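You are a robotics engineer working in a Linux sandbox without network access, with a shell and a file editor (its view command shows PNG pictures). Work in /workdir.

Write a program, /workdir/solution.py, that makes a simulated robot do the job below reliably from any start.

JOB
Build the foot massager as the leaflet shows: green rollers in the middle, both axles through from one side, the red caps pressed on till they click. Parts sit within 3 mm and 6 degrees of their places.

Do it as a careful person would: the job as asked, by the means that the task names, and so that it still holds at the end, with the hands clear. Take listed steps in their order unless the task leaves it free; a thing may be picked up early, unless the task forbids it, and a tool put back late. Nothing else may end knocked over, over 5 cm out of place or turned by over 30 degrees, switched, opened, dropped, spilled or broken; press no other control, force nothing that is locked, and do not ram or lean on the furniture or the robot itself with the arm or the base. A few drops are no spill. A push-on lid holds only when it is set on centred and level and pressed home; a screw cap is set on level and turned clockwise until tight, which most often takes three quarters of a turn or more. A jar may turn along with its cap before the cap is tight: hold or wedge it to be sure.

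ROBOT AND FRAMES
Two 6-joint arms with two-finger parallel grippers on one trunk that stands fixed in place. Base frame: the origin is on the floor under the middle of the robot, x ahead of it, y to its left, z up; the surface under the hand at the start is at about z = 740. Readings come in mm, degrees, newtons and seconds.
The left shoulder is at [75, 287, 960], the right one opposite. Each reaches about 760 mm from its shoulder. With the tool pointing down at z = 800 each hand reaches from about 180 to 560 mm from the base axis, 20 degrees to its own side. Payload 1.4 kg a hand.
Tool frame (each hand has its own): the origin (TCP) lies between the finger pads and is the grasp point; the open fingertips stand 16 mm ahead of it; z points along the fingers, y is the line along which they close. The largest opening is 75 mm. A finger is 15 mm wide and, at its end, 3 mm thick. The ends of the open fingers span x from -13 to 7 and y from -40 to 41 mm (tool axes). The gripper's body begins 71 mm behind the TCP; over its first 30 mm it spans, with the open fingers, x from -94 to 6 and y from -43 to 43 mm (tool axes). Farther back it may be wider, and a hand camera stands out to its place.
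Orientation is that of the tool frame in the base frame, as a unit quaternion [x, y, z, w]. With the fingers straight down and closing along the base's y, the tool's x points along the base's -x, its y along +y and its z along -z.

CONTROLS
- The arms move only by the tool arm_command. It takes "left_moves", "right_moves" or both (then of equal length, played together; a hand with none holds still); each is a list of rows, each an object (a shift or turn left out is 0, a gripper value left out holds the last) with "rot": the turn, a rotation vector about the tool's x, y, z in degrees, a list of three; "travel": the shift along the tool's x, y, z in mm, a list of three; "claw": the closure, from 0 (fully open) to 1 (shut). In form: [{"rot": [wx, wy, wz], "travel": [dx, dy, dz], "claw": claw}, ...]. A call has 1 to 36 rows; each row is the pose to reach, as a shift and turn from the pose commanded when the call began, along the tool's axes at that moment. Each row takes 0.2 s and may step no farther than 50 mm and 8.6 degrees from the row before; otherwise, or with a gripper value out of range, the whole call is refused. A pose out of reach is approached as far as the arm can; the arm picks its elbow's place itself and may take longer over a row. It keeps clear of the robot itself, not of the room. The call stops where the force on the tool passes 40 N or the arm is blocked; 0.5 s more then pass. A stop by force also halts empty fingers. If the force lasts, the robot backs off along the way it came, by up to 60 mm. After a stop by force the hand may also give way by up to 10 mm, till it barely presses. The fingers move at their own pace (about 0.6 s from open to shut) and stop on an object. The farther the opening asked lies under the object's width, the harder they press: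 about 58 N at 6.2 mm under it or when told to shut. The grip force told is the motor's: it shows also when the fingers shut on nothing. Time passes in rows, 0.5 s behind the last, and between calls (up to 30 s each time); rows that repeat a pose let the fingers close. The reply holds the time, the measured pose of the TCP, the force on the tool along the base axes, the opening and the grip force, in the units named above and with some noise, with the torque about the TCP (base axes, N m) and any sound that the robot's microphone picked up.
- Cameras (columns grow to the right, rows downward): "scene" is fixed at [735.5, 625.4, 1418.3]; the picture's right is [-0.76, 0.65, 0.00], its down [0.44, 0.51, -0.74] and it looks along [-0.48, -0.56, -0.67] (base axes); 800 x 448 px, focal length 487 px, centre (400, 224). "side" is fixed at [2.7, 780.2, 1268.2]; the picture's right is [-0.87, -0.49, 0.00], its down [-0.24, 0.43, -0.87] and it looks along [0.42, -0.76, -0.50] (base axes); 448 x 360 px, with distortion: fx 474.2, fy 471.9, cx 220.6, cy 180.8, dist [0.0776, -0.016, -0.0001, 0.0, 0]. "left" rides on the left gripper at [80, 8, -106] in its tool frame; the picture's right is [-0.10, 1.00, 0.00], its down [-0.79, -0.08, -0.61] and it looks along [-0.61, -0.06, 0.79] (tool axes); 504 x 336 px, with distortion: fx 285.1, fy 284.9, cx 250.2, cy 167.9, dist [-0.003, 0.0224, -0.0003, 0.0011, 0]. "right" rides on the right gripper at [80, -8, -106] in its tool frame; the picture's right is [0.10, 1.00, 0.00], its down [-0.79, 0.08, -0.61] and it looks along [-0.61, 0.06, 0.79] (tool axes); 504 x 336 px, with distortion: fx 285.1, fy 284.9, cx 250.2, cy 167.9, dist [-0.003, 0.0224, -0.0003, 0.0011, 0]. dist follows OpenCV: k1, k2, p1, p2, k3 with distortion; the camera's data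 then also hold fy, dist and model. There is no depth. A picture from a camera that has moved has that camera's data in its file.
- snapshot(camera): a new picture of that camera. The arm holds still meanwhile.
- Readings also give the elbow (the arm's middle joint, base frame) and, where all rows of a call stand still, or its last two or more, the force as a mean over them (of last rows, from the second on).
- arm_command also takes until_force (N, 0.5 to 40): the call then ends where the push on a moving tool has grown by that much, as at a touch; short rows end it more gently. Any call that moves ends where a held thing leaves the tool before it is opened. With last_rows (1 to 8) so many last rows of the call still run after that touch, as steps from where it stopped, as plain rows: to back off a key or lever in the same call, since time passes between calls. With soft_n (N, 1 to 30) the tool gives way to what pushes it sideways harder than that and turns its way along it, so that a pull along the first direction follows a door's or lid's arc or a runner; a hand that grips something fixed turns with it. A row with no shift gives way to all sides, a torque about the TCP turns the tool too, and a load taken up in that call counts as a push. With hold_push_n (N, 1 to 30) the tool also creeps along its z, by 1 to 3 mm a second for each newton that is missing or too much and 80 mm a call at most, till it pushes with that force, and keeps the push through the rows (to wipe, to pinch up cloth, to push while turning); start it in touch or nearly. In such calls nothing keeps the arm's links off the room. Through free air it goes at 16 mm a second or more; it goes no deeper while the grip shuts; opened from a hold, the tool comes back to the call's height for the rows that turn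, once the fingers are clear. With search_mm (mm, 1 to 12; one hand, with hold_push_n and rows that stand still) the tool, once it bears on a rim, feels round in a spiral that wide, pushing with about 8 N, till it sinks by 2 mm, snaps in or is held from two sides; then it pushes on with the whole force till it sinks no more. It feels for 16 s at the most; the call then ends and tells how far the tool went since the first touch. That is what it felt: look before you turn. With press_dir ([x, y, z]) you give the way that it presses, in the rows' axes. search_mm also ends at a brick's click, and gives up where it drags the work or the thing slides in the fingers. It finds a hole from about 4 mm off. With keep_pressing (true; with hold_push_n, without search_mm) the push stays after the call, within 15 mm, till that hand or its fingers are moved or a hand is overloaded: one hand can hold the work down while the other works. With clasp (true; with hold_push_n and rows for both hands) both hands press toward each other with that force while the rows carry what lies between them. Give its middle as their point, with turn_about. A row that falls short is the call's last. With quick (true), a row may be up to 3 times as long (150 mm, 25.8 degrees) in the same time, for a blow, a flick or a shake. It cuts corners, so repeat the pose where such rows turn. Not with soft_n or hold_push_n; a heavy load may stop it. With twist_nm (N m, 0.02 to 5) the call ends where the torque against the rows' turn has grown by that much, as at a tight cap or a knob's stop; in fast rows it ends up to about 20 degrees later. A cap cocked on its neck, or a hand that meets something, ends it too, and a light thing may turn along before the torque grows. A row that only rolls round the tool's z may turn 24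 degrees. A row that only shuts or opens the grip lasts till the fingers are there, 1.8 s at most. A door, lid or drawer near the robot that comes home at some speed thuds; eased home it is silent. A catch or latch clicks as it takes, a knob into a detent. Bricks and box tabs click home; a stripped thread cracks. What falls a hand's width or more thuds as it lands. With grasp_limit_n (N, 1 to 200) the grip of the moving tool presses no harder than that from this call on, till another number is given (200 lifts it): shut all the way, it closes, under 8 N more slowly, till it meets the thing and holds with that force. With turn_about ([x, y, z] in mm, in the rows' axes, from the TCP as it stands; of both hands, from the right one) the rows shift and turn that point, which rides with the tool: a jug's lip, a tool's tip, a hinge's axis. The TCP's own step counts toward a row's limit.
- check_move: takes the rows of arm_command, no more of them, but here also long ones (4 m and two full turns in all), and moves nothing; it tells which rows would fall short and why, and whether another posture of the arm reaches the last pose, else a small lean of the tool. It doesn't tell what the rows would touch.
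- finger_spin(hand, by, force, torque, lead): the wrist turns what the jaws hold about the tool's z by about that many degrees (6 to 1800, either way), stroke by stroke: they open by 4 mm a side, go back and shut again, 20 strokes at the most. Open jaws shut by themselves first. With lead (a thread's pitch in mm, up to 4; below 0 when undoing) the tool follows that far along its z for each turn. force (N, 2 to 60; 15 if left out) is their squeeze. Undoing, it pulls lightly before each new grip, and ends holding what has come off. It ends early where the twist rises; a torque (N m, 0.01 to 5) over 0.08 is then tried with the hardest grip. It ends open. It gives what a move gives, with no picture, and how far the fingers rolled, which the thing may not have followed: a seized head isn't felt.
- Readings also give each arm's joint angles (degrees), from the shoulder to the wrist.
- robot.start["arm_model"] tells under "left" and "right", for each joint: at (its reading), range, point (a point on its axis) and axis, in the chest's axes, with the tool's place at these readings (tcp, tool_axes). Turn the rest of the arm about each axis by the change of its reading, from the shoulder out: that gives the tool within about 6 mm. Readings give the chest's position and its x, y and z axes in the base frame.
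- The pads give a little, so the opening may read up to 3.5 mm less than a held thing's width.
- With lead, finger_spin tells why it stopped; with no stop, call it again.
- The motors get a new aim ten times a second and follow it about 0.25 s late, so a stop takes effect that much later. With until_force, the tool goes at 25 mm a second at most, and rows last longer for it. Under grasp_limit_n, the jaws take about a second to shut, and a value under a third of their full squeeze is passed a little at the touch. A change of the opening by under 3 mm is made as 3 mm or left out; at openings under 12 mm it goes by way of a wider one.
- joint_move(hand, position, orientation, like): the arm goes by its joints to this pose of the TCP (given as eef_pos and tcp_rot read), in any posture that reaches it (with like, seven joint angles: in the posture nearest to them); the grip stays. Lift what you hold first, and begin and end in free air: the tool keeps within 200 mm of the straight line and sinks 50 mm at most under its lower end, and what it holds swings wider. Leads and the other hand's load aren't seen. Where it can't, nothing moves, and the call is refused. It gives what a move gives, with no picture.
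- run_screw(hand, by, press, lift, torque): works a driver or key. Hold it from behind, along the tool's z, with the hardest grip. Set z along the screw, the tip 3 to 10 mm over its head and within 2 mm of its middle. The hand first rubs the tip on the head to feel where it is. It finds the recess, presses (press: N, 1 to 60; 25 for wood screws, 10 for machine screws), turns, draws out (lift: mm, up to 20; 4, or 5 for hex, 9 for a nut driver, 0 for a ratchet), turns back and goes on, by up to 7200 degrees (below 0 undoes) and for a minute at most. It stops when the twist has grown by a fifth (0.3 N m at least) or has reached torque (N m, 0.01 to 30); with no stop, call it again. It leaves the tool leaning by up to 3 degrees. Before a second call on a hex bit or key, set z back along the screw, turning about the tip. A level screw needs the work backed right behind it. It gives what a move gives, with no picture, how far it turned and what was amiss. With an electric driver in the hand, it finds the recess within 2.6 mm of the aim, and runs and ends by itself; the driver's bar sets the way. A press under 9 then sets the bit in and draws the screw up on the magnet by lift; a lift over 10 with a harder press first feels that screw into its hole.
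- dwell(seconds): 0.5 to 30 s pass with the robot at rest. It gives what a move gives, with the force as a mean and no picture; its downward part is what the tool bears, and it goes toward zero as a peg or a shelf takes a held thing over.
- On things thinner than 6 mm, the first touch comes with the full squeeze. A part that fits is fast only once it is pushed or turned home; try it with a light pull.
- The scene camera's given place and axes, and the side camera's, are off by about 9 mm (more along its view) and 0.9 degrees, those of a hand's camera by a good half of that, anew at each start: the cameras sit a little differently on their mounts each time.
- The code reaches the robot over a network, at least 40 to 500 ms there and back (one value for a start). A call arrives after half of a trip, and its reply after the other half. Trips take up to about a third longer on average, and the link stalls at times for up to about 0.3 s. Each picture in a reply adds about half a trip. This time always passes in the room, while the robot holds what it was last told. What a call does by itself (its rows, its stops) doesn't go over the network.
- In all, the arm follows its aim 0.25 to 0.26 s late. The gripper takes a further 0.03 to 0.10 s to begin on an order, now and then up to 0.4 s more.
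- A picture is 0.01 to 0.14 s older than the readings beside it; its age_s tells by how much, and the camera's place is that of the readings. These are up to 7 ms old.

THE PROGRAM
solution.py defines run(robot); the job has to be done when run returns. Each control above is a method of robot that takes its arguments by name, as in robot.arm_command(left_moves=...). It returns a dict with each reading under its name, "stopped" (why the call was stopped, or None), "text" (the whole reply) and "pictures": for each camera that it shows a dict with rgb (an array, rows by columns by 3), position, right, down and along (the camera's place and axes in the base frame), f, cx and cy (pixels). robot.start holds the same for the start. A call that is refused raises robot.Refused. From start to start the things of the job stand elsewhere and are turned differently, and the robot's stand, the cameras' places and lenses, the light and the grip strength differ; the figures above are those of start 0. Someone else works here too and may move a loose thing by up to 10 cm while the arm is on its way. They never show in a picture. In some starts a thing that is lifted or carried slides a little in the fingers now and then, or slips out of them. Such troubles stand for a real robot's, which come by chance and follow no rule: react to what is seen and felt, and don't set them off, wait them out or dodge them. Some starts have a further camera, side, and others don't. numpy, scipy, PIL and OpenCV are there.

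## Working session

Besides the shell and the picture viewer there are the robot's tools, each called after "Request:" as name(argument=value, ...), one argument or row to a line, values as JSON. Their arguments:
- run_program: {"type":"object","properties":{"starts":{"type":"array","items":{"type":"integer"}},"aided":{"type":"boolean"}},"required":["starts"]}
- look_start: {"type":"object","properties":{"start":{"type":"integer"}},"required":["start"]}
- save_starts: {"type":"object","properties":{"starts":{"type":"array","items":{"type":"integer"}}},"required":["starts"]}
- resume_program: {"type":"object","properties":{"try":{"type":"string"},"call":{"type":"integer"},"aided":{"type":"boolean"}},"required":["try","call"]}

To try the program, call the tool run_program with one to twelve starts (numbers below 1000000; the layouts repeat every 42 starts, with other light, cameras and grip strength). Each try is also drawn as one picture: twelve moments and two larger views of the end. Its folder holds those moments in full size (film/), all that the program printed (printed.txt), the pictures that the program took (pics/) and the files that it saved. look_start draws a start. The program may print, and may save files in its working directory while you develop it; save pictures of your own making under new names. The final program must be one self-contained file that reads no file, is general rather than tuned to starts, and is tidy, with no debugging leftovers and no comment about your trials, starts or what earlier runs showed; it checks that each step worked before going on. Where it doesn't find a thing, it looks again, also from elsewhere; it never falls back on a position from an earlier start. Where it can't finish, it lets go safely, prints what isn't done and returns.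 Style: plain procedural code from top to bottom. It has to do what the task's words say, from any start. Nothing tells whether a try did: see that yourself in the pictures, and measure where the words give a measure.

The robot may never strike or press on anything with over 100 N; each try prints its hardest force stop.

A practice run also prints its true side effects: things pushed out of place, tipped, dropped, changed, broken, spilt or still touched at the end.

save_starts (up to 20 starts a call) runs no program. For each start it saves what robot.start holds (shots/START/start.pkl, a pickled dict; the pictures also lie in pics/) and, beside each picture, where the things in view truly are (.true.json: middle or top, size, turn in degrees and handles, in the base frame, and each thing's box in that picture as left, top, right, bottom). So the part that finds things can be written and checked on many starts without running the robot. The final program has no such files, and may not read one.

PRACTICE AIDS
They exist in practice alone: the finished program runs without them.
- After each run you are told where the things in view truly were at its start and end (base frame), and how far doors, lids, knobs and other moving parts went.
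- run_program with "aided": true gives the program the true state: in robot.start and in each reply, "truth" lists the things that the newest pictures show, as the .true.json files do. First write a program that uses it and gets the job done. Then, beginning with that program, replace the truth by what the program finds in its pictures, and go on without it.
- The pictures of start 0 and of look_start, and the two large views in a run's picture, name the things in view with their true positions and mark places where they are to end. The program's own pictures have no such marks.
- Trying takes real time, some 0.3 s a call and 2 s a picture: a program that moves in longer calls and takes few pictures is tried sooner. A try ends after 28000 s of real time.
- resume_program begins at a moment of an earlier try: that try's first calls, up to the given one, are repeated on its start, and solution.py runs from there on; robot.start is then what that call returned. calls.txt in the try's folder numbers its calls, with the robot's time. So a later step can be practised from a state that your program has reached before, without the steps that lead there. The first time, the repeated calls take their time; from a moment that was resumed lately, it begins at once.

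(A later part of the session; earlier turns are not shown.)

```bash
cd /workdir && cat src/d_calibration.py src/f_survey.py src/g_parts.py
```

```text
# ---------------------------------------------------------------- calibration

ZERO_SPREAD = np.array([1.0, 1.0, 1.0, 3.0, 3.0, 3.0])
MOUNT_SPREAD = np.array([3.5, 3.5, 6.5, 0.35, 0.35, 0.35])
BASE_SPREAD = np.array([7.0, 7.0, 3.0, 0.4, 0.5, 0.01])


def sight_fingers(view):
    """Find from the fingers' outline how the camera sits on its hand."""
    arm = arms[view["hand"]]
    found = fit(view, view["tool"], view["fingers"], [5, 5, 5, 0.5, 0.5, 0.5], [30, 20, 12, 8, 5, 3, 3, 2],
                [(view["tool"] @ shift(z=11), PALM)])
    if found["agree"] >= 60:
        arm["mount_error"] = to_step(inv(arm["mount"]) @ inv(found["place"]) @ view["camera"])
        world["sightings"].append(dict(view=view, stand=None, seen=view["eye"] @ found["place"],
                                       information=found["information"]))


def sight_frame(view, found):
    """Keep a fit of the frame for the calibration."""
    soften = inv(np.eye(6) + found["information"] @ VIEW_ERROR)
    world["sightings"].append(dict(view=view, stand=len(world["stands"]) - 1, seen=view["eye"] @ found["place"],
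                                   information=soften @ found["information"]))


def on_table(x, y, yaw):
    return flat(x, y, TABLE_Z, yaw)


def calibrate():
    """Solve for each arm's joint zeros, camera mount and base, and for the places where the frame stood."""
    stands = world["stands"]
    keys = ("zero", "mount_error", "base_error")
    spread = np.r_[np.tile(np.r_[ZERO_SPREAD, MOUNT_SPREAD, BASE_SPREAD], 2), np.full(3 * len(stands), 1e3)]
    for _ in range(4):
        total = np.diag(spread ** -2.0)
        pull = -np.concatenate([arms[hand][key] for hand in HANDS for key in keys] + [np.zeros(3)] * len(stands))
        pull /= spread ** 2
        for sighting in world["sightings"]:
            view, stand = sighting["view"], sighting["stand"]
            arm, first = arms[view["hand"]], 18 * HANDS.index(view["hand"])
            now, axes, points = chain(view["hand"], view["q"] + arm["zero"], arm["base"])
            camera = now @ mount(view["hand"])
            seen = camera @ sighting["seen"]
            slope = np.zeros((6, len(spread)))
            slope[:3, first + 6:first + 9] = camera[:3, :3]
            slope[:, first + 9:first + 12] = jacobian(camera[:3, :3].T, camera[:3, 3], seen[:3, 3])
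            if stand is not None:
                slope[:, first:first + 6] = jacobian(axes, points, seen[:3, 3])
                slope[:3, first + 12:first + 15] = np.eye(3)
                slope[:, first + 15:first + 18] = jacobian(np.eye(3), points[0], seen[:3, 3])
                slope[[0, 1, 5], 36 + 3 * stand + np.arange(3)] = -1
            slope = np.kron(np.eye(2), seen[:3, :3].T) @ slope
            error = to_step(inv(seen) @ (now if stand is None else on_table(*stands[stand])))
            sighting["misfit"] = error @ sighting["information"] @ error
            weight = sighting["information"] / (1 + sighting["misfit"] / 40)
            total += slope.T @ weight @ slope
            pull += slope.T @ weight @ error
        step = np.linalg.solve(total, pull)
        for arm, parts in zip(map(arms.get, HANDS), step[:36].reshape(2, 3, 6)):
            for key, part in zip(keys, parts):
                arm[key] += part
            arm["base"] = shift(*arm["points"][0]) @ to_pose(arm["base_error"]) @ shift(*-arm["points"][0])
        for stand, part in zip(stands, step[36:].reshape(-1, 3)):
            stand += part
    for view in world["views"]:
        aim(view)
    world["frame"] = on_table(*stands[-1])


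# ---------------------------------------------------------------- the frame's place

def fit_frame(view, place):
    found = fit(view, place, FRAME, [20, 20, 20, 4, 4, 4], [10, 8, 6, 4, 3, 2, 2])
    level = found["place"][2, 2] > np.cos(10 * RAD) and abs(found["place"][2, 3] - TABLE_Z) < 35
    found["score"] = found["agree"] * found["share"] if level and found["agree"] > 45 and found["share"] > 0.68 else 0
    return found


def spot_frame(view):
    """The best fit of the frame anywhere in a picture."""
    wood = seen_from_above(view, TABLE_Z + 30) == WOOD
    density = cv2.blur(wood.astype(np.float32), (27, 27))
    guesses = []
    for x, y in peaks(density, 0.35, 70)[:5]:
        tried = [slide(view, on_table(x, y, yaw), FRAME, 35) for yaw in range(0, 180, 12)]
        guesses += sorted(tried, key=lambda each: -each[1])[:3]
    fits = [fit_frame(view, place) for place, _ in sorted(guesses, key=lambda each: -each[1])[:7]]
    return max(fits, key=lambda found: found["score"], default=dict(score=0))


def add_stand(place):
    """Begin a new place of the frame, which the sightings from now on refine."""
    if all(sighting["stand"] != len(world["stands"]) - 1 for sighting in world["sightings"]):
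        del world["stands"][-1:]
    world["stands"].append(np.array([place[0, 3], place[1, 3], yaw_of(place)]))
    world["frame"] = on_table(*world["stands"][-1])


def trained(hand):
    """Whether an arm has seen the frame often enough to be calibrated."""
    return sum(sighting["view"]["hand"] == hand for sighting in world["sightings"]) > 4


def take_in_frame(view):
    """Find the frame in a picture, where it was or anywhere else, and calibrate with it.

    The picture's camera is then put where it saw the frame from, for measuring what lies near that.
    """
    expected = world["frame"]
    found = fit_frame(view, expected)
    if found["score"] < 100:
        found = max(found, fit_frame(view, slide(view, expected, FRAME, 50)[0]), key=lambda each: each["score"])
    if not found["score"]:
        found = spot_frame(view)
    if not found["score"]:
        say("frame not in view"); show(view, [(expected, FRAME)], "noframe")  #D
        return False
    if (inv(expected) @ found["place"])[0, 0] < 0:
        flip = np.diag([-1, -1, 1, -1, -1, 1])
        found.update(place=found["place"] @ turn(z=180), information=flip @ found["information"] @ flip)
    distance, angle = gap_between(expected, found["place"])
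    say("frame seen", view["hand"], found["agree"], found["share"], to_step(inv(expected) @ found["place"]))  #D
    if max(np.divide((distance, angle), (9, 3) if trained(view["hand"]) else (60, 12))) > 1:
        add_stand(found["place"])
    sight_frame(view, found)
    calibrate()
    anchor(view, fit(aim(view), world["frame"], FRAME, [2, 2, 1.5, 0.4, 0.4, 0.5], [6, 4, 3, 2])["place"])
    return True


def anchor(view, seen):
    """Move a picture's camera so that the frame, seen at this pose, comes to its known place."""
    for key in ("tool", "camera"):
        view[key] = world["frame"] @ inv(seen) @ view[key]
    view["eye"] = inv(view["camera"])


def study_frame(hand, count):
    """Look at the frame from all round, which calibrates the arm near it."""
    park(OTHER[hand])
    for i, swerve in enumerate(np.linspace(-95, 95, count)):
        middle = apply(world["frame"], (0, 0, 25))
        view = look(hand, middle, bearing(hand, middle) + swerve, (15, 42)[i % 2], (310, 280)[i % 2])
        if view:
            world["views"].append(view)
            take_in_frame(view)


# ---------------------------------------------------------------- a map of the table

CELL = 4.0
MAP_CORNER = np.array([100.0, -600.0])
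GRID = np.stack(np.meshgrid(np.arange(100, 860, CELL), np.arange(-600, 700, CELL), indexing="ij"), -1)
UNSEEN = 255


def on_map(layer, points, outside=0):
    return lookup(layer, ((np.asarray(points)[..., :2] - MAP_CORNER) / CELL)[..., ::-1], outside)


def seen_from_above(view, height):
    """The picture's colours laid on the map, as if everything were at this height."""
    points = np.dstack([GRID, np.full(GRID.shape[:2], height)])
    label = lookup(np.where(view["gripper"], UNSEEN, view["label"]), pixels(view, points), UNSEEN)
    return np.where(norm(points - view["camera"][:3, 3], axis=2) < 560, label, UNSEEN)


def peaks(layer, least, apart):
    """The places of a map's highest values, the best first."""
    layer, found = layer.copy(), []
    while layer.max() > least and len(found) < 12:
        found.append(GRID[np.unravel_index(layer.argmax(), layer.shape)])
        layer[norm(GRID - found[-1], axis=2) < apart] = least
    return found


def distance_to(cells):
    return ndimage.distance_transform_edt(~cells) * CELL - CELL / 2


def map_table(doubt):
    """Maps of the distance to the bare table's end, to the tray and rack, and to the leaflet."""
    labels = []
    for view in world["views"]:
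        frame = cv2.dilate(area(view, world["frame"], FRAME), np.ones((9, 9), np.uint8)) > 0
        labels.append(seen_from_above(dict(view, gripper=view["gripper"] | frame), TABLE_Z))
    labels = np.array(labels)
    seen = (labels != UNSEEN).sum(0)
    bare = (labels == TABLE).sum(0) > seen / 4
    bare |= (seen == 0) & (norm(GRID - world["frame"][:2, 3], axis=2) < 140)
    bare = ndimage.binary_opening(bare, np.ones((3, 3)))
    paper = cv2.blur(np.isin(labels, (GREY, DARK)).sum(0) / np.maximum(seen, 1) * ~bare, (13, 13)) > 0.5
    paper = ndimage.binary_dilation(paper & (np.cumsum(bare, 0) > 15), iterations=3) & ~bare
    behind = np.cumsum(paper, 0) > 0
    wooden = np.isin(labels, (WOOD, BROWN, RED, GREEN)).sum(0) > seen / 2
    world["room"] = distance_to(~bare | behind)
    world["stock"] = distance_to(ndimage.binary_opening(wooden & ~bare & ~behind, np.ones((2, 2))))
    world["leaflet"] = distance_to(behind) - doubt


def clear_of_leaflet(points):
    """The leaflet leans away from the robot, so there is more room higher up."""
    if "leaflet" not in world:
        return True
    height = points[:, 2:] - TABLE_Z
    room = on_map(world["leaflet"], points - height * [0.4, 0, 0], 99)
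    return bool(((room > 10) | (height[:, 0] > 285)).all())


def survey(hand):
    """Pictures of this hand's half of the table."""
    park(OTHER[hand])
    side = SIDE[hand]
    spots = [(290, 340, 22, 0), (290, 90, 22, 0), (440, 90, 24, 0), (440, 330, 24, 0),
             (590, 330, 40, 0), (590, 90, 40, 0)]
    views = [look(hand, (x, side * y + 50, TABLE_Z), heading, tilt, 350) for x, y, tilt, heading in spots]
    views = [view for view in views if view]
    world["views"] += views
    return views


def find_frame(views):
    found, view = max(((spot_frame(view), view) for view in views), key=lambda each: each[0]["score"])
    say("spotted", found["score"], found.get("place", np.eye(4))[:3, 3])  #D
    if found["score"]:
        add_stand(found["place"])
        sight_frame(view, found)
        calibrate()
    return found["score"] > 0


# ---------------------------------------------------------------- finding the parts

COLOUR = {"brown": BROWN, "green": GREEN, "cap": RED, "axle": DARK}
RADIUS = {"brown": ROLLER_RADIUS, "green": ROLLER_RADIUS, "cap": KNOB, "axle": KNOB}
LOOSE = [8, 8, 5, 0.01, 5, 12]        # how far a part may be from a first guess


def place_of(part):
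    return world["frame"] @ part["seat"] if "seat" in part else part["place"]


def middle_of(part):
    """The middle of a part, or of an axle's head."""
    return apply(place_of(part), (-HEAD_LENGTH / 2 * (part["kind"] == "axle"), 0, 0))


def things(but=None):
    """The frame and the parts that aren't in a hand, as posed shapes."""
    parts = [(place_of(part), SHAPES[part["kind"]]) for part in world["parts"] if part is not but]
    return [(world["frame"], FRAME)] + parts


def shows(view, point):
    uv = pixels(view, point)
    return lookup(~view["gripper"], uv, False) and norm(point - view["camera"][:3, 3]) < 480


def fit_part(views, place, kind, spread, blockers, rounds=([8, 6, 4], [4, 3, 2])):
    """Fit a part in several pictures at once."""
    shape = SHAPES[kind]
    for reaches in rounds:
        fits = [fit(view, place, shape, spread, reaches, gripper_of(view) + blockers) for view in views]
        place = fuse(place, spread, [found for found in fits if found["share"] > 0.4])
    agree = sum(found["agree"] for found in fits)
    share = sum(found["agree"] * found["share"] for found in fits) / max(agree, 1)
    return dict(kind=kind, place=place, agree=agree, share=share,
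                sure=sum(found["agree"] >= 12 and found["share"] > 0.55 for found in fits))


def laid_flat(kind, place, tilt):
    """A roller or a cap that is seen tilted by less than this is taken to lie flat."""
    if kind != "axle" and abs(place[2, 0]) < np.sin(tilt * RAD):
        return flat(*place[:3, 3], yaw_of(place))
    return level(place)


def refit(views, part):
    """Fit a loose part in close pictures, starting from several guesses near where it was thought to lie."""
    kind, blockers = part["kind"], things(part)
    guesses = [slide(view, laid_flat(kind, part["place"], 20) @ turn(z=yaw), SHAPES[kind], reach)[0]
               for view in views for reach in (12, 32) for yaw in ((0, 3, -3) if kind == "axle" else (0, 15, -15))]
    best = max((fit_part(views, guess, kind, [6, 6, 4, 0.01, 1, 8], blockers) for guess in guesses),
               key=lambda found: found["agree"] * found["share"])
    found = fit_part(views, best["place"], kind, [6, 6, 4, 0.01, 6, 8], blockers)
    return dict(found, place=laid_flat(kind, found["place"], 5))


def spots_of(views, kind):
    """Points at which the pictures agree on a patch of the part's colour and size."""
    height, size = TABLE_Z + RADIUS[kind] + 7, RADIUS[kind] / CELL
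    if kind == "axle":
        views = [dict(view, label=np.where((view["label"] == GREY) & (view["light"] < 0.6), DARK, view["label"]))
                 for view in views]
    labels = np.array([seen_from_above(view, height) for view in views])
    share = (labels == COLOUR[kind]).sum(0) / ((labels != UNSEEN).sum(0) + 0.3)
    patches = cv2.GaussianBlur(share, (0, 0), 0.5 * size) - 0.9 * cv2.GaussianBlur(share, (0, 0), 1.5 * size)
    patches[(world["leaflet"] < 5) | (distance_to(world["room"] > 0) > (20 if kind == "axle" else 120))] = 0
    return [np.r_[spot, height] for spot in peaks(patches, 0.15, 1.6 * RADIUS[kind])]


def shaft_directions(views, head):
    """The two likeliest directions of a shaft from this head."""
    yaws = np.arange(0, 360, 1.5)
    line = [(x, y, 0) for y in (0, 10, -10) for x in range(20, 170, 5)]
    points = np.array([apply(flat(*head, yaw), line) for yaw in yaws])
    score = np.zeros(len(yaws))
    for view in views:
        steel = np.isin(view["label"], (GREY, DARK)) & ~view["gripper"]
        steel = lookup(cv2.dilate(steel.astype(np.uint8), np.ones((3, 3))), pixels(view, points)).reshape(len(yaws), 3, -1)
        score += (steel[:, 0] * (1 - steel[:, 1:].mean(1))).sum(1)
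    best = yaws[score.argmax()]
    return best, yaws[np.where(abs(wrap(yaws - best)) > 6, score, -1).argmax()]


def hollow(view, face):
    """Whether the end face of a cap, which looks along this pose's x, has a hole in it."""
    circle = np.array([(0, np.cos(a), np.sin(a)) for a in np.arange(0, 360, 30) * RAD])
    middle, rim = (np.median(lookup(view["rgb"][..., 0], pixels(view, apply(face, radius * circle))))
                   for radius in (1.5, 7))
    say("   hollow", middle, rim)  #D
    return middle < 0.7 * rim


def identify(views, kind, spot):
    """The pose of a part near this point, however it lies, or None."""
    views = sorted((view for view in views if shows(view, spot)), key=lambda view: norm(spot - view["camera"][:3, 3]))
    views = [view for view in views if view["hand"] == views[0]["hand"]]
    if not views:
        return None
    if kind == "axle":
        guesses = [flat(*spot, yaw) @ shift(x=HEAD_LENGTH / 2) for yaw in shaft_directions(views[:3], spot)]
    else:
        guesses = [flat(*spot, yaw) for yaw in range(0, 180, 30)] + [shift(*spot) @ turn(y=-90)]
    best = max((fit_part(views[:3], guess, kind, LOOSE, things()[:1]) for guess in guesses),
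               key=lambda found: found["agree"] * found["share"] ** 2)
    place = best["place"]
    say("   identify", kind, spot, len(views), best["agree"], best["share"], best["sure"], place[:3, 3], place[:3, 0] * 10)  #D
    if best["sure"] < min(2, len(views)) or not -10 < place[2, 3] - TABLE_Z - RADIUS[kind] < 60:
        return None
    if kind == "cap" and place[1, 0] < 0:
        place = place @ turn(z=180)
    return laid_flat(kind, place, 15)


def register(views, kind):
    """Note the loose parts of a kind that these pictures show, in place of those thought to be there."""
    world["parts"] = [part for part in world["parts"] if part["kind"] != kind or "seat" in part
                      or sum(shows(view, part["place"][:3, 3]) for view in views) < 2]

    def new(point):
        return all(norm(point - middle_of(part)) > 1.5 * RADIUS[kind] for part in world["parts"] if part["kind"] == kind)

    for spot in spots_of(views, kind):
        part = dict(kind=kind, place=identify(views, kind, spot) if new(spot) else None)
        if part["place"] is not None and new(middle_of(part)):
            world["parts"].append(part)
```

```bash
cd /workdir && cat src/h_frame.py src/i_handling.py
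```

```text
# ---------------------------------------------------------------- grips and the place of work

# The tool's pose on a level part. The axle is held with the camera on the side of its tip, and the
# cap high up, above the slats of its cradle.
HOLD = {"brown": shift(-5, 0, 5) @ downward(0, 20), "green": shift(-5, 0, 5) @ downward(0, 20),
        "cap": shift(-10, 0, 11.5) @ downward(0, 35), "axle": shift(-12, 0, 7) @ downward(180, -15)}
BACKING = shift(-21, 0, 6) @ downward(0, 35)     # on the head of a seated axle
WORKER = {"brown": "right", "green": "right", "cap": "right", "axle": "left"}
LEANS = (0, 8, -8, 16, -16, 24, -24, 32, -32)
ROWS = (1, -1)
ROLLERS = ("brown", "green")
PITCH = 40.7                                     # from one roller to the next
OUTER_SEAT = CHEEK_IN - ROLLER_LENGTH / 2        # of a roller that touches its cheek
AXLE_TRAVEL = SHAFT_LENGTH + 18
FOOTPRINT = np.array([(x, y, 0) for x in np.linspace(-76, 76, 9) for y in np.linspace(-70, 70, 9)])
CORRIDOR = np.array([(x, y, 0) for x in np.arange(-280, -76, 12) for y in np.linspace(-53, 53, 9)])
ENDS = np.array([(x, y, 0) for x in (-100, -88, 88, 100) for y in np.linspace(-53, 53, 9)])
LONGEST_LEVER = 395                              # at which a shoulder can still press a cap on


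def seat(kind, row, x=0.0):
    """A part's place in the frame, whose x is the way that the axles go in. x shifts the part along it."""
    if kind == "axle":
        return shift(x - CHEEK_OUT, row * ROW, BORE)
    if kind == "cap":
        return shift(x + CHEEK_OUT + CAP_LENGTH / 2, row * ROW, BORE + 0.5) @ turn(z=180)
    return shift(x, row * ROW, BORE - 1) @ turn(z=180)


def seated(kinds=SHAPES, row=None):
    return [part for part in world["parts"]
            if part["kind"] in kinds and "seat" in part and row in (None, np.sign(part["seat"][1, 3]))]


def loose(kinds=SHAPES):
    return [part for part in world["parts"] if part["kind"] in kinds and "seat" not in part]


def room_for(hand, tools, gap, bodies=()):
    """Degrees that the joints have to spare at these poses, or 0 if the hand would touch something."""
    room = 90.0
    for each in tools:
        q = joints_for(hand, each)
        if q is None:
            return 0.0
        room = min(room, joint_room(hand, q))
    points = np.vstack([apply(each, hand_points(gap)) for each in tools])
    return room if aloft(points, TABLE_Z) and clearance(points, bodies) > 0 else 0.0


def best_lean(hand, places, hold, gap=45, bodies=()):
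    """The least roll about a part's axis with which the hand can hold it at all these places, or None.

    The hand has to get there from above the first of them.
    """
    places = [shift(z=max(0, CLEAR_HEIGHT + 6 + ROLLER_RADIUS - places[0][2, 3])) @ places[0], *places]
    best, most = None, 3
    for lean in LEANS:
        room = room_for(hand, [place @ turn(x=lean) @ hold for place in places], gap, bodies)
        if room > 9:
            return lean
        if room > most:
            best, most = lean, room
    return best


def lean_at(hand, seats, hold, gap=45, bodies=()):
    """The lean for working at these places in the frame. A finger may graze the bodies if it has to."""
    places = [world["frame"] @ each for each in seats]
    for avoided in (bodies, ()):
        lean = best_lean(hand, places, hold, gap, avoided)
        if lean is not None:
            return lean
    raise Mishap("the " + hand + " hand has no room at the frame")


def threaded():
    return len(seated(["axle"])) == len(ROWS)


def within_reach(frame, spare):
    """Whether the hands can fit every part with the frame standing there, with some lean to spare."""
    jobs = [("left", "axle", HOLD["axle"], -AXLE_TRAVEL - 10, 10, 32),
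            ("right", "brown", HOLD["brown"], OUTER_SEAT, -OUTER_SEAT, 16),
            ("right", "cap", HOLD["cap"], 40, -10, 24), ("left", "axle", BACKING, -25, 10, 32)]
    for (hand, kind, hold, first, last, most), row in itertools.product(jobs[threaded():], ROWS):
        lean = best_lean(hand, [frame @ seat(kind, row, x) for x in (first, last)], hold)
        if lean is None or abs(lean) > most - spare:
            return False
    return True


def obstacles():
    """A map of the distance to the tray, the rack, the leaflet and the loose parts."""
    layer = np.minimum(world["stock"], world["leaflet"] - 10)
    for part in loose():
        shaft = [(apply(part["place"], (x, 0, 0)), 4) for x in range(0, 171, 8) if part["kind"] == "axle"]
        for point, radius in [(middle_of(part), 1.2 * RADIUS[part["kind"]] + part.get("berth", 0))] + shaft:
            layer = np.minimum(layer, norm(GRID - point[:2], axis=2) - radius)
    return layer


def leverage(frames):
    """The longest lever that a push along an axle has about a shoulder, for each place of the frame."""
    return ROW + np.max([abs(((frames[:, :2, 3] - arms[hand]["points"][0, :2]) * frames[:, :2, 1]).sum(1))
                         for hand in HANDS], 0)


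def work_cost(frames):
    """How unsuitable places of the frame are: far from the shoulders, askew, cramped, or far to draw it to."""
    def placed(points):
        return points @ frames[:, :3, :3].transpose(0, 2, 1) + frames[:, None, :3, 3]

    layer = obstacles()
    rim = on_map(world["room"], placed(0.8 * FOOTPRINT)).min(1)
    room, ends = (on_map(layer, placed(points), 99).min(1) for points in (FOOTPRINT, ENDS if threaded() else CORRIDOR))
    cost = (wrap(np.arctan2(frames[:, 1, 0], frames[:, 0, 0]) / RAD + 95) / 20) ** 2
    cost += threaded() * (np.maximum(leverage(frames) - LONGEST_LEVER + 40, 0) / 20) ** 2
    cost += bool(seated()) * (norm(frames[:, :2, 3] - world["frame"][:2, 3], axis=1) / 80) ** 2
    for hand, xs in (("left", (-100, -100 if threaded() else -270)), ("right", (-20, 100))):
        grips = placed(np.array([(x, row * ROW, 0) for x in xs for row in ROWS]))
        cost += (np.maximum(norm(grips[..., :2] - arms[hand]["points"][0, :2], axis=2).max(1) - 380, 0) / 70) ** 2
    cost += sum((np.maximum(ample - have, 0) / 15) ** 2 for ample, have in ((50, rim), (35, room), (28, ends)))
    return np.where((rim > 5) & (room > 6) & (ends > 4), cost, np.inf)


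def choose_work_place():
    frames = np.array([on_table(x, y, yaw) for x in range(280, 620, 10) for y in range(-120, 240, 10)
                       for yaw in range(-130, -69, 5)])
    cost = work_cost(frames)
    for spare, i in itertools.product((8, 0), np.argsort(cost)[:min(300, np.isfinite(cost).sum())]):
        if within_reach(frames[i], spare):
            say("work place", frames[i][:2, 3], yaw_of(frames[i]), cost[i], cost.min(), spare)  #D
            return frames[i]
    raise Mishap("there is no place to work within reach of both hands")


# ---------------------------------------------------------------- moving the frame

CHEEK_HOLDS = [shift(side * (CHEEK_IN + CHEEK_OUT) / 2, 0, 40) @ downward(heading, pitch)
               for side in (1, -1) for heading in (90, -90) for pitch in (0, 15, 30, -15)]
CHEEK_GAP = 44
HALTS = ((1, 1), (1, 0.5), (0.5, 0.5), (1, 0), (0.5, 0))      # shares of the way and of the turn


def carry_plan(goal):
    """A hand, its hold on a cheek and the frame's places on the way to the goal, or to a halt before it.

    A frame with parts in it is taken by the top of the cheek, and drawn over the table.
    """
    start, room, loaded = world["frame"], obstacles(), bool(seated())
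    spin = wrap(yaw_of(goal) - yaw_of(start), 360 if loaded else 180)
    spins = [spin] if loaded else [spin, spin - 180 * np.sign(spin)]
    holds = [shift(z=17 * loaded) @ hold for hold in CHEEK_HOLDS]
    for (shifted, turned), whole, delay in itertools.product(HALTS, spins, (1, 3)):
        places = [flat(*(start[:3, 3] + (goal - start)[:3, 3] * shifted * share),
                       yaw_of(start) + whole * turned * share ** delay) for share in np.linspace(0, 1, 9)]
        footprints = np.array([apply(place, FOOTPRINT) for place in places])
        least = min(12, on_map(world["leaflet"], footprints[0]).min() - 3)
        if on_map(world["leaflet"], footprints).min() < least or on_map(room, footprints[-1]).min() < 6:
            continue
        if on_map(world["room"], apply(places[-1], 0.8 * FOOTPRINT)).min() < 5:
            continue
        lift = shift(z=0 if loaded else 14 if on_map(room, footprints[1:]).min() > 8 else 62)
        places = [start] + [lift @ place for place in places] + places[-1:]
        stops = [shift(z=45) @ start, *places, shift(z=45) @ places[-1]]
        options = [(room_for(hand, [place @ hold for place in stops], 45), hand, hold)
                   for hand in HANDS if not arms[hand]["held"] for hold in holds
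                   if clearance(apply(start @ hold, hand_points(CHEEK_GAP)), things()[1:]) > 0]
        options = [(min(15, spare) - 25 * hold[2, 2], hand, hold) for spare, hand, hold in options if spare]
        if options:
            say("carry", shifted, turned, whole, delay, lift[2, 3], max(options, key=lambda option: option[0])[:2], max(options, key=lambda option: option[0])[2][:3, 2])  #D
            return *max(options, key=lambda option: option[0])[1:], places
    raise Mishap("neither hand can move the frame")


def touched_frame(place=None):
    """The frame may have moved: the next pictures tell afresh where it stands."""
    add_stand(world["frame"] if place is None else place)


def see_frame(hand, heading=None, x=0):
    """Look at the frame, from further sides if need be, and over the whole table at last."""
    park(OTHER[hand])
    middle = apply(world["frame"], (x, 0, 25))
    heading = bearing(hand, middle) if heading is None else heading
    for swerve, tilt, distance in ((0, 25, 285), (40, 20, 380), (-40, 20, 380)):
        view = look(hand, middle, heading + swerve, tilt, distance, 23)
        if view and take_in_frame(view):
            return view
    if not find_frame(survey(hand) + survey(OTHER[hand])):
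        raise Mishap("the frame is not to be seen")
    raise Mishap("the frame has moved far")


def haul(hand, q):
    """Reach these joint angles against the table's friction, and then let up."""
    arm = arms[hand]
    for _ in range(4):
        if gap_between(tool(hand), tool(hand, q))[0] > 4:
            command({hand: list(np.linspace(arm["aim"], arm["aim"] + 0.7 * (q - arm["q"]), 4)[1:])}, 1)
    command({hand: list(np.linspace(arm["aim"], arm["q"] + arm["droop"], 4)[1:])}, 1)


def carry_frame(goal):
    hand, hold, places = carry_plan(goal)
    see_frame(hand, yaw_of(places[0] @ hold @ turn(y=180)))
    if max(np.divide(gap_between(places[0], world["frame"]), (15, 8))) > 1:
        return
    grasp = world["frame"] @ hold
    travel(hand, shift(z=45) @ grasp)
    set_gap(hand, CHEEK_GAP)
    settle(hand, shift(z=45) @ grasp, 2)
    touched_frame()
    if creep(hand, grasp, 15) and shut(hand, CHEEK_OUT - CHEEK_IN):
        path = [arms[hand]["q"]]
        for place in places[1:-1]:
            path += line(hand, path[-1], place @ hold, 20)
        if not follow(hand, path[1:], touching=True):
            move(hand, pose(tool(hand)[:3, :3], np.r_[tool(hand)[:2, 3], grasp[2, 3]]), 4, touching=True)
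        elif seated():
            haul(hand, path[-1])
        else:
            move(hand, shift(z=-1.5) @ places[-1] @ hold, 3, touching=True)
        say("carried", arms[hand]["gap"], to_step(inv(places[-1] @ hold) @ tool(hand)))  #D
        touched_frame(tool(hand) @ inv(hold))
    release(hand, CHEEK_GAP, (0, 0, 45))
    see_frame(hand)


def face_frame():
    """Call that way the frame's x which leads to the robot's right."""
    if world["frame"][1, 0] > 0 and not seated():
        touched_frame(world["frame"] @ turn(z=180))


def place_frame():
    """Bring the frame to where both hands can work on it."""
    goal = choose_work_place()
    for tolerance in (1.5, 3, 5, 8, 12, 20):
        face_frame()
        now, best = work_cost(np.array([world["frame"], goal]))
        say("frame at", world["stands"][-1], "cost", now, best)  #D
        if now < best + tolerance and within_reach(world["frame"], 0):
            return
        carry_frame(goal)
    raise Mishap("the frame doesn't come to the place of work")


# ---------------------------------------------------------------- taking parts

OPENING = {"brown": 62, "green": 62, "cap": 40, "axle": 40}
ROLLER_GAP = 53     # the opening with which the fingers fit between the rows


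def shut(hand, width):
    """Shut the fingers and tell whether they hold something of this width."""
    set_gap(hand, 0)
    say("shut", hand, arms[hand]["gap"])  #D
    return width - 7 < arms[hand]["gap"] < width + 5


def forget(part):
    world["parts"] = [other for other in world["parts"] if other is not part]


def search(kind, hand, near):
    """Look for loose parts round a point, then over the whole table."""
    park(OTHER[hand])
    target = (*near[:2], TABLE_Z + 20)
    views = [look(hand, target, bearing(hand, near) + swerve, 20, 360) for swerve in (-60, 0, 60)]
    register([view for view in views if view], kind)
    count = sum(part["kind"] == kind for part in world["parts"])
    if count < (4 if kind == "brown" else 2):
        register(survey(hand) + survey(OTHER[hand]), kind)


def grasp_for(hand, part):
    """The part's pose, turned and rolled as the hand can best take it, or None."""
    kind = part["kind"]
    ways = [part["place"]] + [part["place"] @ turn(z=180)] * (kind in ("brown", "green"))
    for place in sorted(ways, key=lambda way: way[:3, 0] @ world["frame"][:3, 0]):
        lean = best_lean(hand, [place @ shift(z=z) for z in (60, 0)], HOLD[kind], OPENING[kind], things(part))
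        if lean is not None:
            return place @ turn(x=lean)
    return None


def slipped(hand):
    return arms[hand]["gap"] < 2 * RADIUS[arms[hand]["held"]["kind"]] - 7


def check_hold(hand):
    if slipped(hand):
        raise Mishap("the " + arms[hand]["held"]["kind"] + " part has slipped out")


def held_place(hand):
    return tool(hand) @ arms[hand]["held"]["grip"]


def hand_bodies(hand):
    return [(tool(hand), fingers(arms[hand]["gap"])), (tool(hand), PALM)]


def sight_held(hand, views):
    """Measure how the held part lies in the fingers, in which it may have slid or swivelled. False if unseen."""
    check_hold(hand)
    dump("held", views, hand=hand)  #D
    held = arms[hand]["held"]
    blockers = things() + hand_bodies(hand)
    fits = []
    spread = [0.3, 0.3, 4, 0.01, 1, 0.5] if views[0]["hand"] == hand else [3, 1.5, 3, 0.01, 3, 1.2]
    for droop in (0, 4, -4, 8, -8, 12, -12, 17, -17, 22, 28, 34):
        guess = tool(hand) @ turn(y=droop * np.sign(held["grip"][1, 1])) @ held["grip"]
        fits.append(fit_part(views, guess, held["kind"], spread, blockers, ([12, 8, 5], [4, 3, 2])))
        found = fits[-1]  #D
        say("held seen", droop, len(views), found["agree"], found["share"], found["sure"], to_step(inv(held_place(hand)) @ found["place"]))  #D
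        if fits[-1]["sure"] == len(views) and fits[-1]["share"] > 0.72:
            break
    found = max(fits, key=lambda each: each["agree"] * each["share"] * (1.25 if each is fits[0] else 1))
    for i, view in enumerate(views): show(view, [(found["place"], held["shape"])], f"held{i}", gripper_of(view) + blockers)  #D
    if found["sure"]:
        held["grip"] = inv(tool(hand)) @ found["place"]
    return found["sure"] > 0


def sight_from_other(hand, target, distance, viewpoints):
    """Measure with the other hand's camera how the part in this hand lies to the frame."""
    for swerve, steepness in ((0, 1), (0, 0.4), (25, 0.7), (-25, 0.7)):
        views = [look(OTHER[hand], apply(world["frame"], target), yaw_of(world["frame"]) + heading + swerve,
                      tilt * steepness, distance, 30) for heading, tilt in viewpoints]
        views = [view for view in views if view and take_in_frame(view)]
        if views and sight_held(hand, views):
            return
    raise Mishap("the " + arms[hand]["held"]["kind"] + " part is not to be seen in the hand")


def draw_back(hand):
    """Draw a held axle out of the frame, or a cap off its axle, and raise the hand."""
    held = arms[hand]["held"]
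    if held and held["kind"] in ("axle", "cap"):
        length = SHAFT_LENGTH if held["kind"] == "axle" else CAP_LENGTH / 2
        line_up = inv(world["frame"]) @ held_place(hand)
        x, y, z = apply(line_up, (length, 0, 0))
        depth = 12 + CHEEK_OUT + x if held["kind"] == "axle" else 28 + CHEEK_OUT - x
        if depth > 0 and abs(x) < 110 and abs(abs(y) - ROW) < 9 and abs(z - BORE) < 9 and abs(line_up[0, 0]) > 0.95:
            creep(hand, held_place(hand) @ shift(x=-depth) @ inv(held["grip"]), 12, 9)
    follow(hand, way_up(hand), touching=True)


def free_spots(near):
    """Points on the bare table, away from all things and from the axles' way, the nearest first."""
    taken = apply(world["frame"], np.vstack([FOOTPRINT, CORRIDOR]))[:, :2]
    room = np.minimum(np.minimum(obstacles(), world["room"]), cKDTree(taken).query(GRID)[0])
    return peaks(np.minimum(room, 60) - norm(GRID - near[:2], axis=2) / 15 + 30 * (room > 25), 25, 45)


def corners_of(kind):
    return np.vstack([corners for corners, _ in SHAPES[kind]["solids"]])


def can_lay(hand, kind, place, put, room):
    """Whether a hand at the pose put can lay a part at this place, given a map of the free table."""
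    points = apply(place, np.linspace(corners_of(kind).min(0), corners_of(kind).max(0), 20) * [1, 0, 0])
    return (on_map(room, points).min() > 8 and clearance(points, things()) > 8
            and room_for(hand, [put, shift(z=60) @ put], OPENING[kind], things()) > 5)


def takes_of(part):
    """Ways to take a part, the plainest first: the hand's pose, the part's once gripped, and the pitch to lay it with.

    A part that stands on end is tipped most of the way, and falls the rest. One that is taken askew
    turns square to the fingers.
    """
    place, over = part["place"], shift(*middle_of(part)) @ shift(z=8)
    if abs(place[2, 0]) > 0.7:
        return [(over @ downward(heading, 35), place, -35) for heading in range(0, 360, 30)]
    askews, quarters = ((0,), (0, 180)) if part["kind"] == "axle" else ((0, 15, -15, 30, -30), (0, 180, 90, -90))
    return [(over @ downward(yaw_of(place) + askew + quarter, pitch), over @ turn(z=askew) @ inv(over) @ place, pitch)
            for askew, pitch, quarter in itertools.product(askews, (0, 25, 40, 48), quarters)]


def usable(kind, laid):
    """Whether a part that is laid down so will lie about along the axles' way, and within its hand's reach."""
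    facing = -laid[1, 0] if kind == "axle" else laid[1, 0]
    if kind in ROLLERS or abs(laid[2, 0]) > 0.2:
        facing = abs(facing)
    if kind != "axle":
        laid = flat(*laid[:2, 3], TABLE_Z + RADIUS[kind], yaw_of(laid) % 180)
    return facing > 0.88 and best_lean(WORKER[kind], [level(laid)], HOLD[kind]) is not None


def relay_plan(part):
    """A hand and its poses for taking a part that cannot be used as it lies, and for laying it down well.

    If that cannot be done at once, the part is only brought to where both hands reach it. None if
    neither hand can take it.
    """
    kind, room = part["kind"], np.minimum(obstacles(), world["room"])
    spots = free_spots((380, SIDE[WORKER[kind]] * 100))
    takes = [(hand, take, place, pitch) for hand in (WORKER[kind], OTHER[WORKER[kind]]) if not arms[hand]["held"]
             for take, place, pitch in takes_of(part)
             if room_for(hand, [take, shift(z=60) @ take], OPENING[kind], things(part)) > 4]
    for well, (hand, take, place, pitch) in itertools.product((True, False), takes[:8]):
        for spot, heading in itertools.product(spots, range(0, 360, 15)):
            put = shift(*spot, TABLE_Z) @ downward(heading, pitch)
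            laid = put @ inv(take) @ place
            rest = shift(z=TABLE_Z + 1.5 - apply(laid, corners_of(kind))[:, 2].min())
            if (not well or usable(kind, rest @ laid)) and can_lay(hand, kind, rest @ laid, rest @ put, room):
                return hand, take, rest @ put
    return None


def lower_onto_table(hand, put):
    travel(hand, shift(z=20) @ put)
    creep(hand, put, 7, 3)
    release(hand, OPENING[arms[hand]["held"]["kind"]], (0, 0, 50))


def put_down(hand):
    """Lay what a hand holds on a free part of the table."""
    kind, grip = arms[hand]["held"]["kind"], arms[hand]["held"]["grip"]
    room = np.minimum(obstacles(), world["room"])
    for spot, yaw in itertools.product(free_spots(tool(hand)[:3, 3]), (-90, 90, -45, 45, 0, 180, -135, 135)):
        place = flat(*spot, TABLE_Z + RADIUS[kind] + 2, yaw)
        if can_lay(hand, kind, place, place @ inv(grip), room):
            lower_onto_table(hand, place @ inv(grip))
            return
    raise Mishap("there is no place to lay the " + kind + " part down")


def relay(part):
    """Lay a part afresh, or else move the frame, which may hem it in."""
    kind, plan = part["kind"], relay_plan(part)
    if plan is None:
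        part["berth"] = 45
        place_frame()
        search(kind, WORKER[kind], middle_of(part))
        raise Mishap("neither hand could take the " + kind + " part")
    hand, take, put = plan
    say("relay", kind, hand, take[:3, 3], take[:3, 2], put[:3, 3], put[:3, 2])  #D
    park(OTHER[hand])
    travel(hand, shift(z=60) @ take)
    set_gap(hand, OPENING[kind])
    settle(hand, shift(z=60) @ take, 2)
    if creep(hand, take, 12) and shut(hand, 2 * RADIUS[kind]):
        forget(part)
        arms[hand]["held"] = dict(kind=kind, shape=SHAPES[kind], grip=inv(take) @ part["place"])
        lower_onto_table(hand, put)
    else:
        release(hand, OPENING[kind], (0, 0, 50))
    search(kind, WORKER[kind], tool(hand)[:3, 3])


def fetch(kind):
    """Take a loose part of this kind, after a close look from two sides."""
    hand = WORKER[kind]
    arm = arms[hand]
    park(OTHER[hand])
    if arm["held"]:
        return
    if not loose([kind]):
        search(kind, hand, world["frame"][:3, 3])
    parts = sorted(loose([kind]), key=lambda part: norm(middle_of(part) - world["frame"][:3, 3]))
    part, place = next(((part, place) for part in parts for place in [grasp_for(hand, part)] if place is not None),
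                       (None, None))
    if not parts:
        raise Mishap("no " + kind + " part is to be seen")
    if part is None:
        relay(parts[0])
        raise Mishap("the " + kind + " part had to be laid afresh")
    middle = middle_of(part)
    set_gap(hand, OPENING[kind])
    across = min((yaw_of(place) + 90, yaw_of(place) - 90), key=lambda yaw: abs(wrap(yaw - bearing(hand, middle))))
    views = [look(hand, middle, across, 30, 210)]
    travel(hand, place @ shift(z=60) @ HOLD[kind])
    views = [view for view in views + [snap(hand)] if view]
    lying, found = part["place"], refit(views, part)
    say("close look", kind, found["agree"], found["share"], found["sure"], to_step(inv(lying) @ found["place"]))  #D
    for i, view in enumerate(views): show(view, [(found["place"], SHAPES[kind])], f"look{i}")  #D
    if found["sure"] < len(views):
        search(kind, hand, middle)
        raise Mishap("the " + kind + " part isn't where it was")
    part["place"] = found["place"]
    if kind == "cap" and hollow(views[-1], found["place"] @ turn(z=180) @ shift(x=CAP_LENGTH / 2)):
        part["place"] = found["place"] @ turn(z=180)
        raise Mishap("the cap lies the other way round")
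    place = found["place"] @ inv(lying) @ place
    grasp = place @ HOLD[kind]
    move(hand, place @ shift(z=24) @ HOLD[kind])
    settle(hand, place @ shift(z=24) @ HOLD[kind], 1.5)
    if creep(hand, grasp, 9):
        settle(hand, grasp, 1.0 if kind == "cap" else 1.5, tries=5)
    taken = shut(hand, 2 * RADIUS[kind])
    offset = apply(inv(tool(hand)), place[:3, 3]) * [1, 0, 1]
    say("grasped", to_step(inv(place) @ tool(hand) @ inv(HOLD[kind])))  #D
    if not taken or not creep(hand, place @ shift(z=10) @ HOLD[kind], 11, 6):
        set_gap(hand, OPENING[kind])
        move(hand, place @ shift(z=60) @ HOLD[kind], touching=True)
        search(kind, hand, middle)
        raise Mishap("the " + kind + " part hasn't come up with the fingers")
    forget(part)
    arm["held"] = dict(kind=kind, shape=SHAPES[kind], grip=pose(inv(HOLD[kind])[:3, :3], offset))
    draw_back(hand)
    check_hold(hand)


def release(hand, gap, way):
    """Open the fingers to a gap and draw the hand off by this shift."""
    set_gap(hand, gap)
    arms[hand]["held"] = None
    move(hand, shift(*way) @ tool(hand), 8, touching=True)
    arms[hand]["claw"] = 0.0
```

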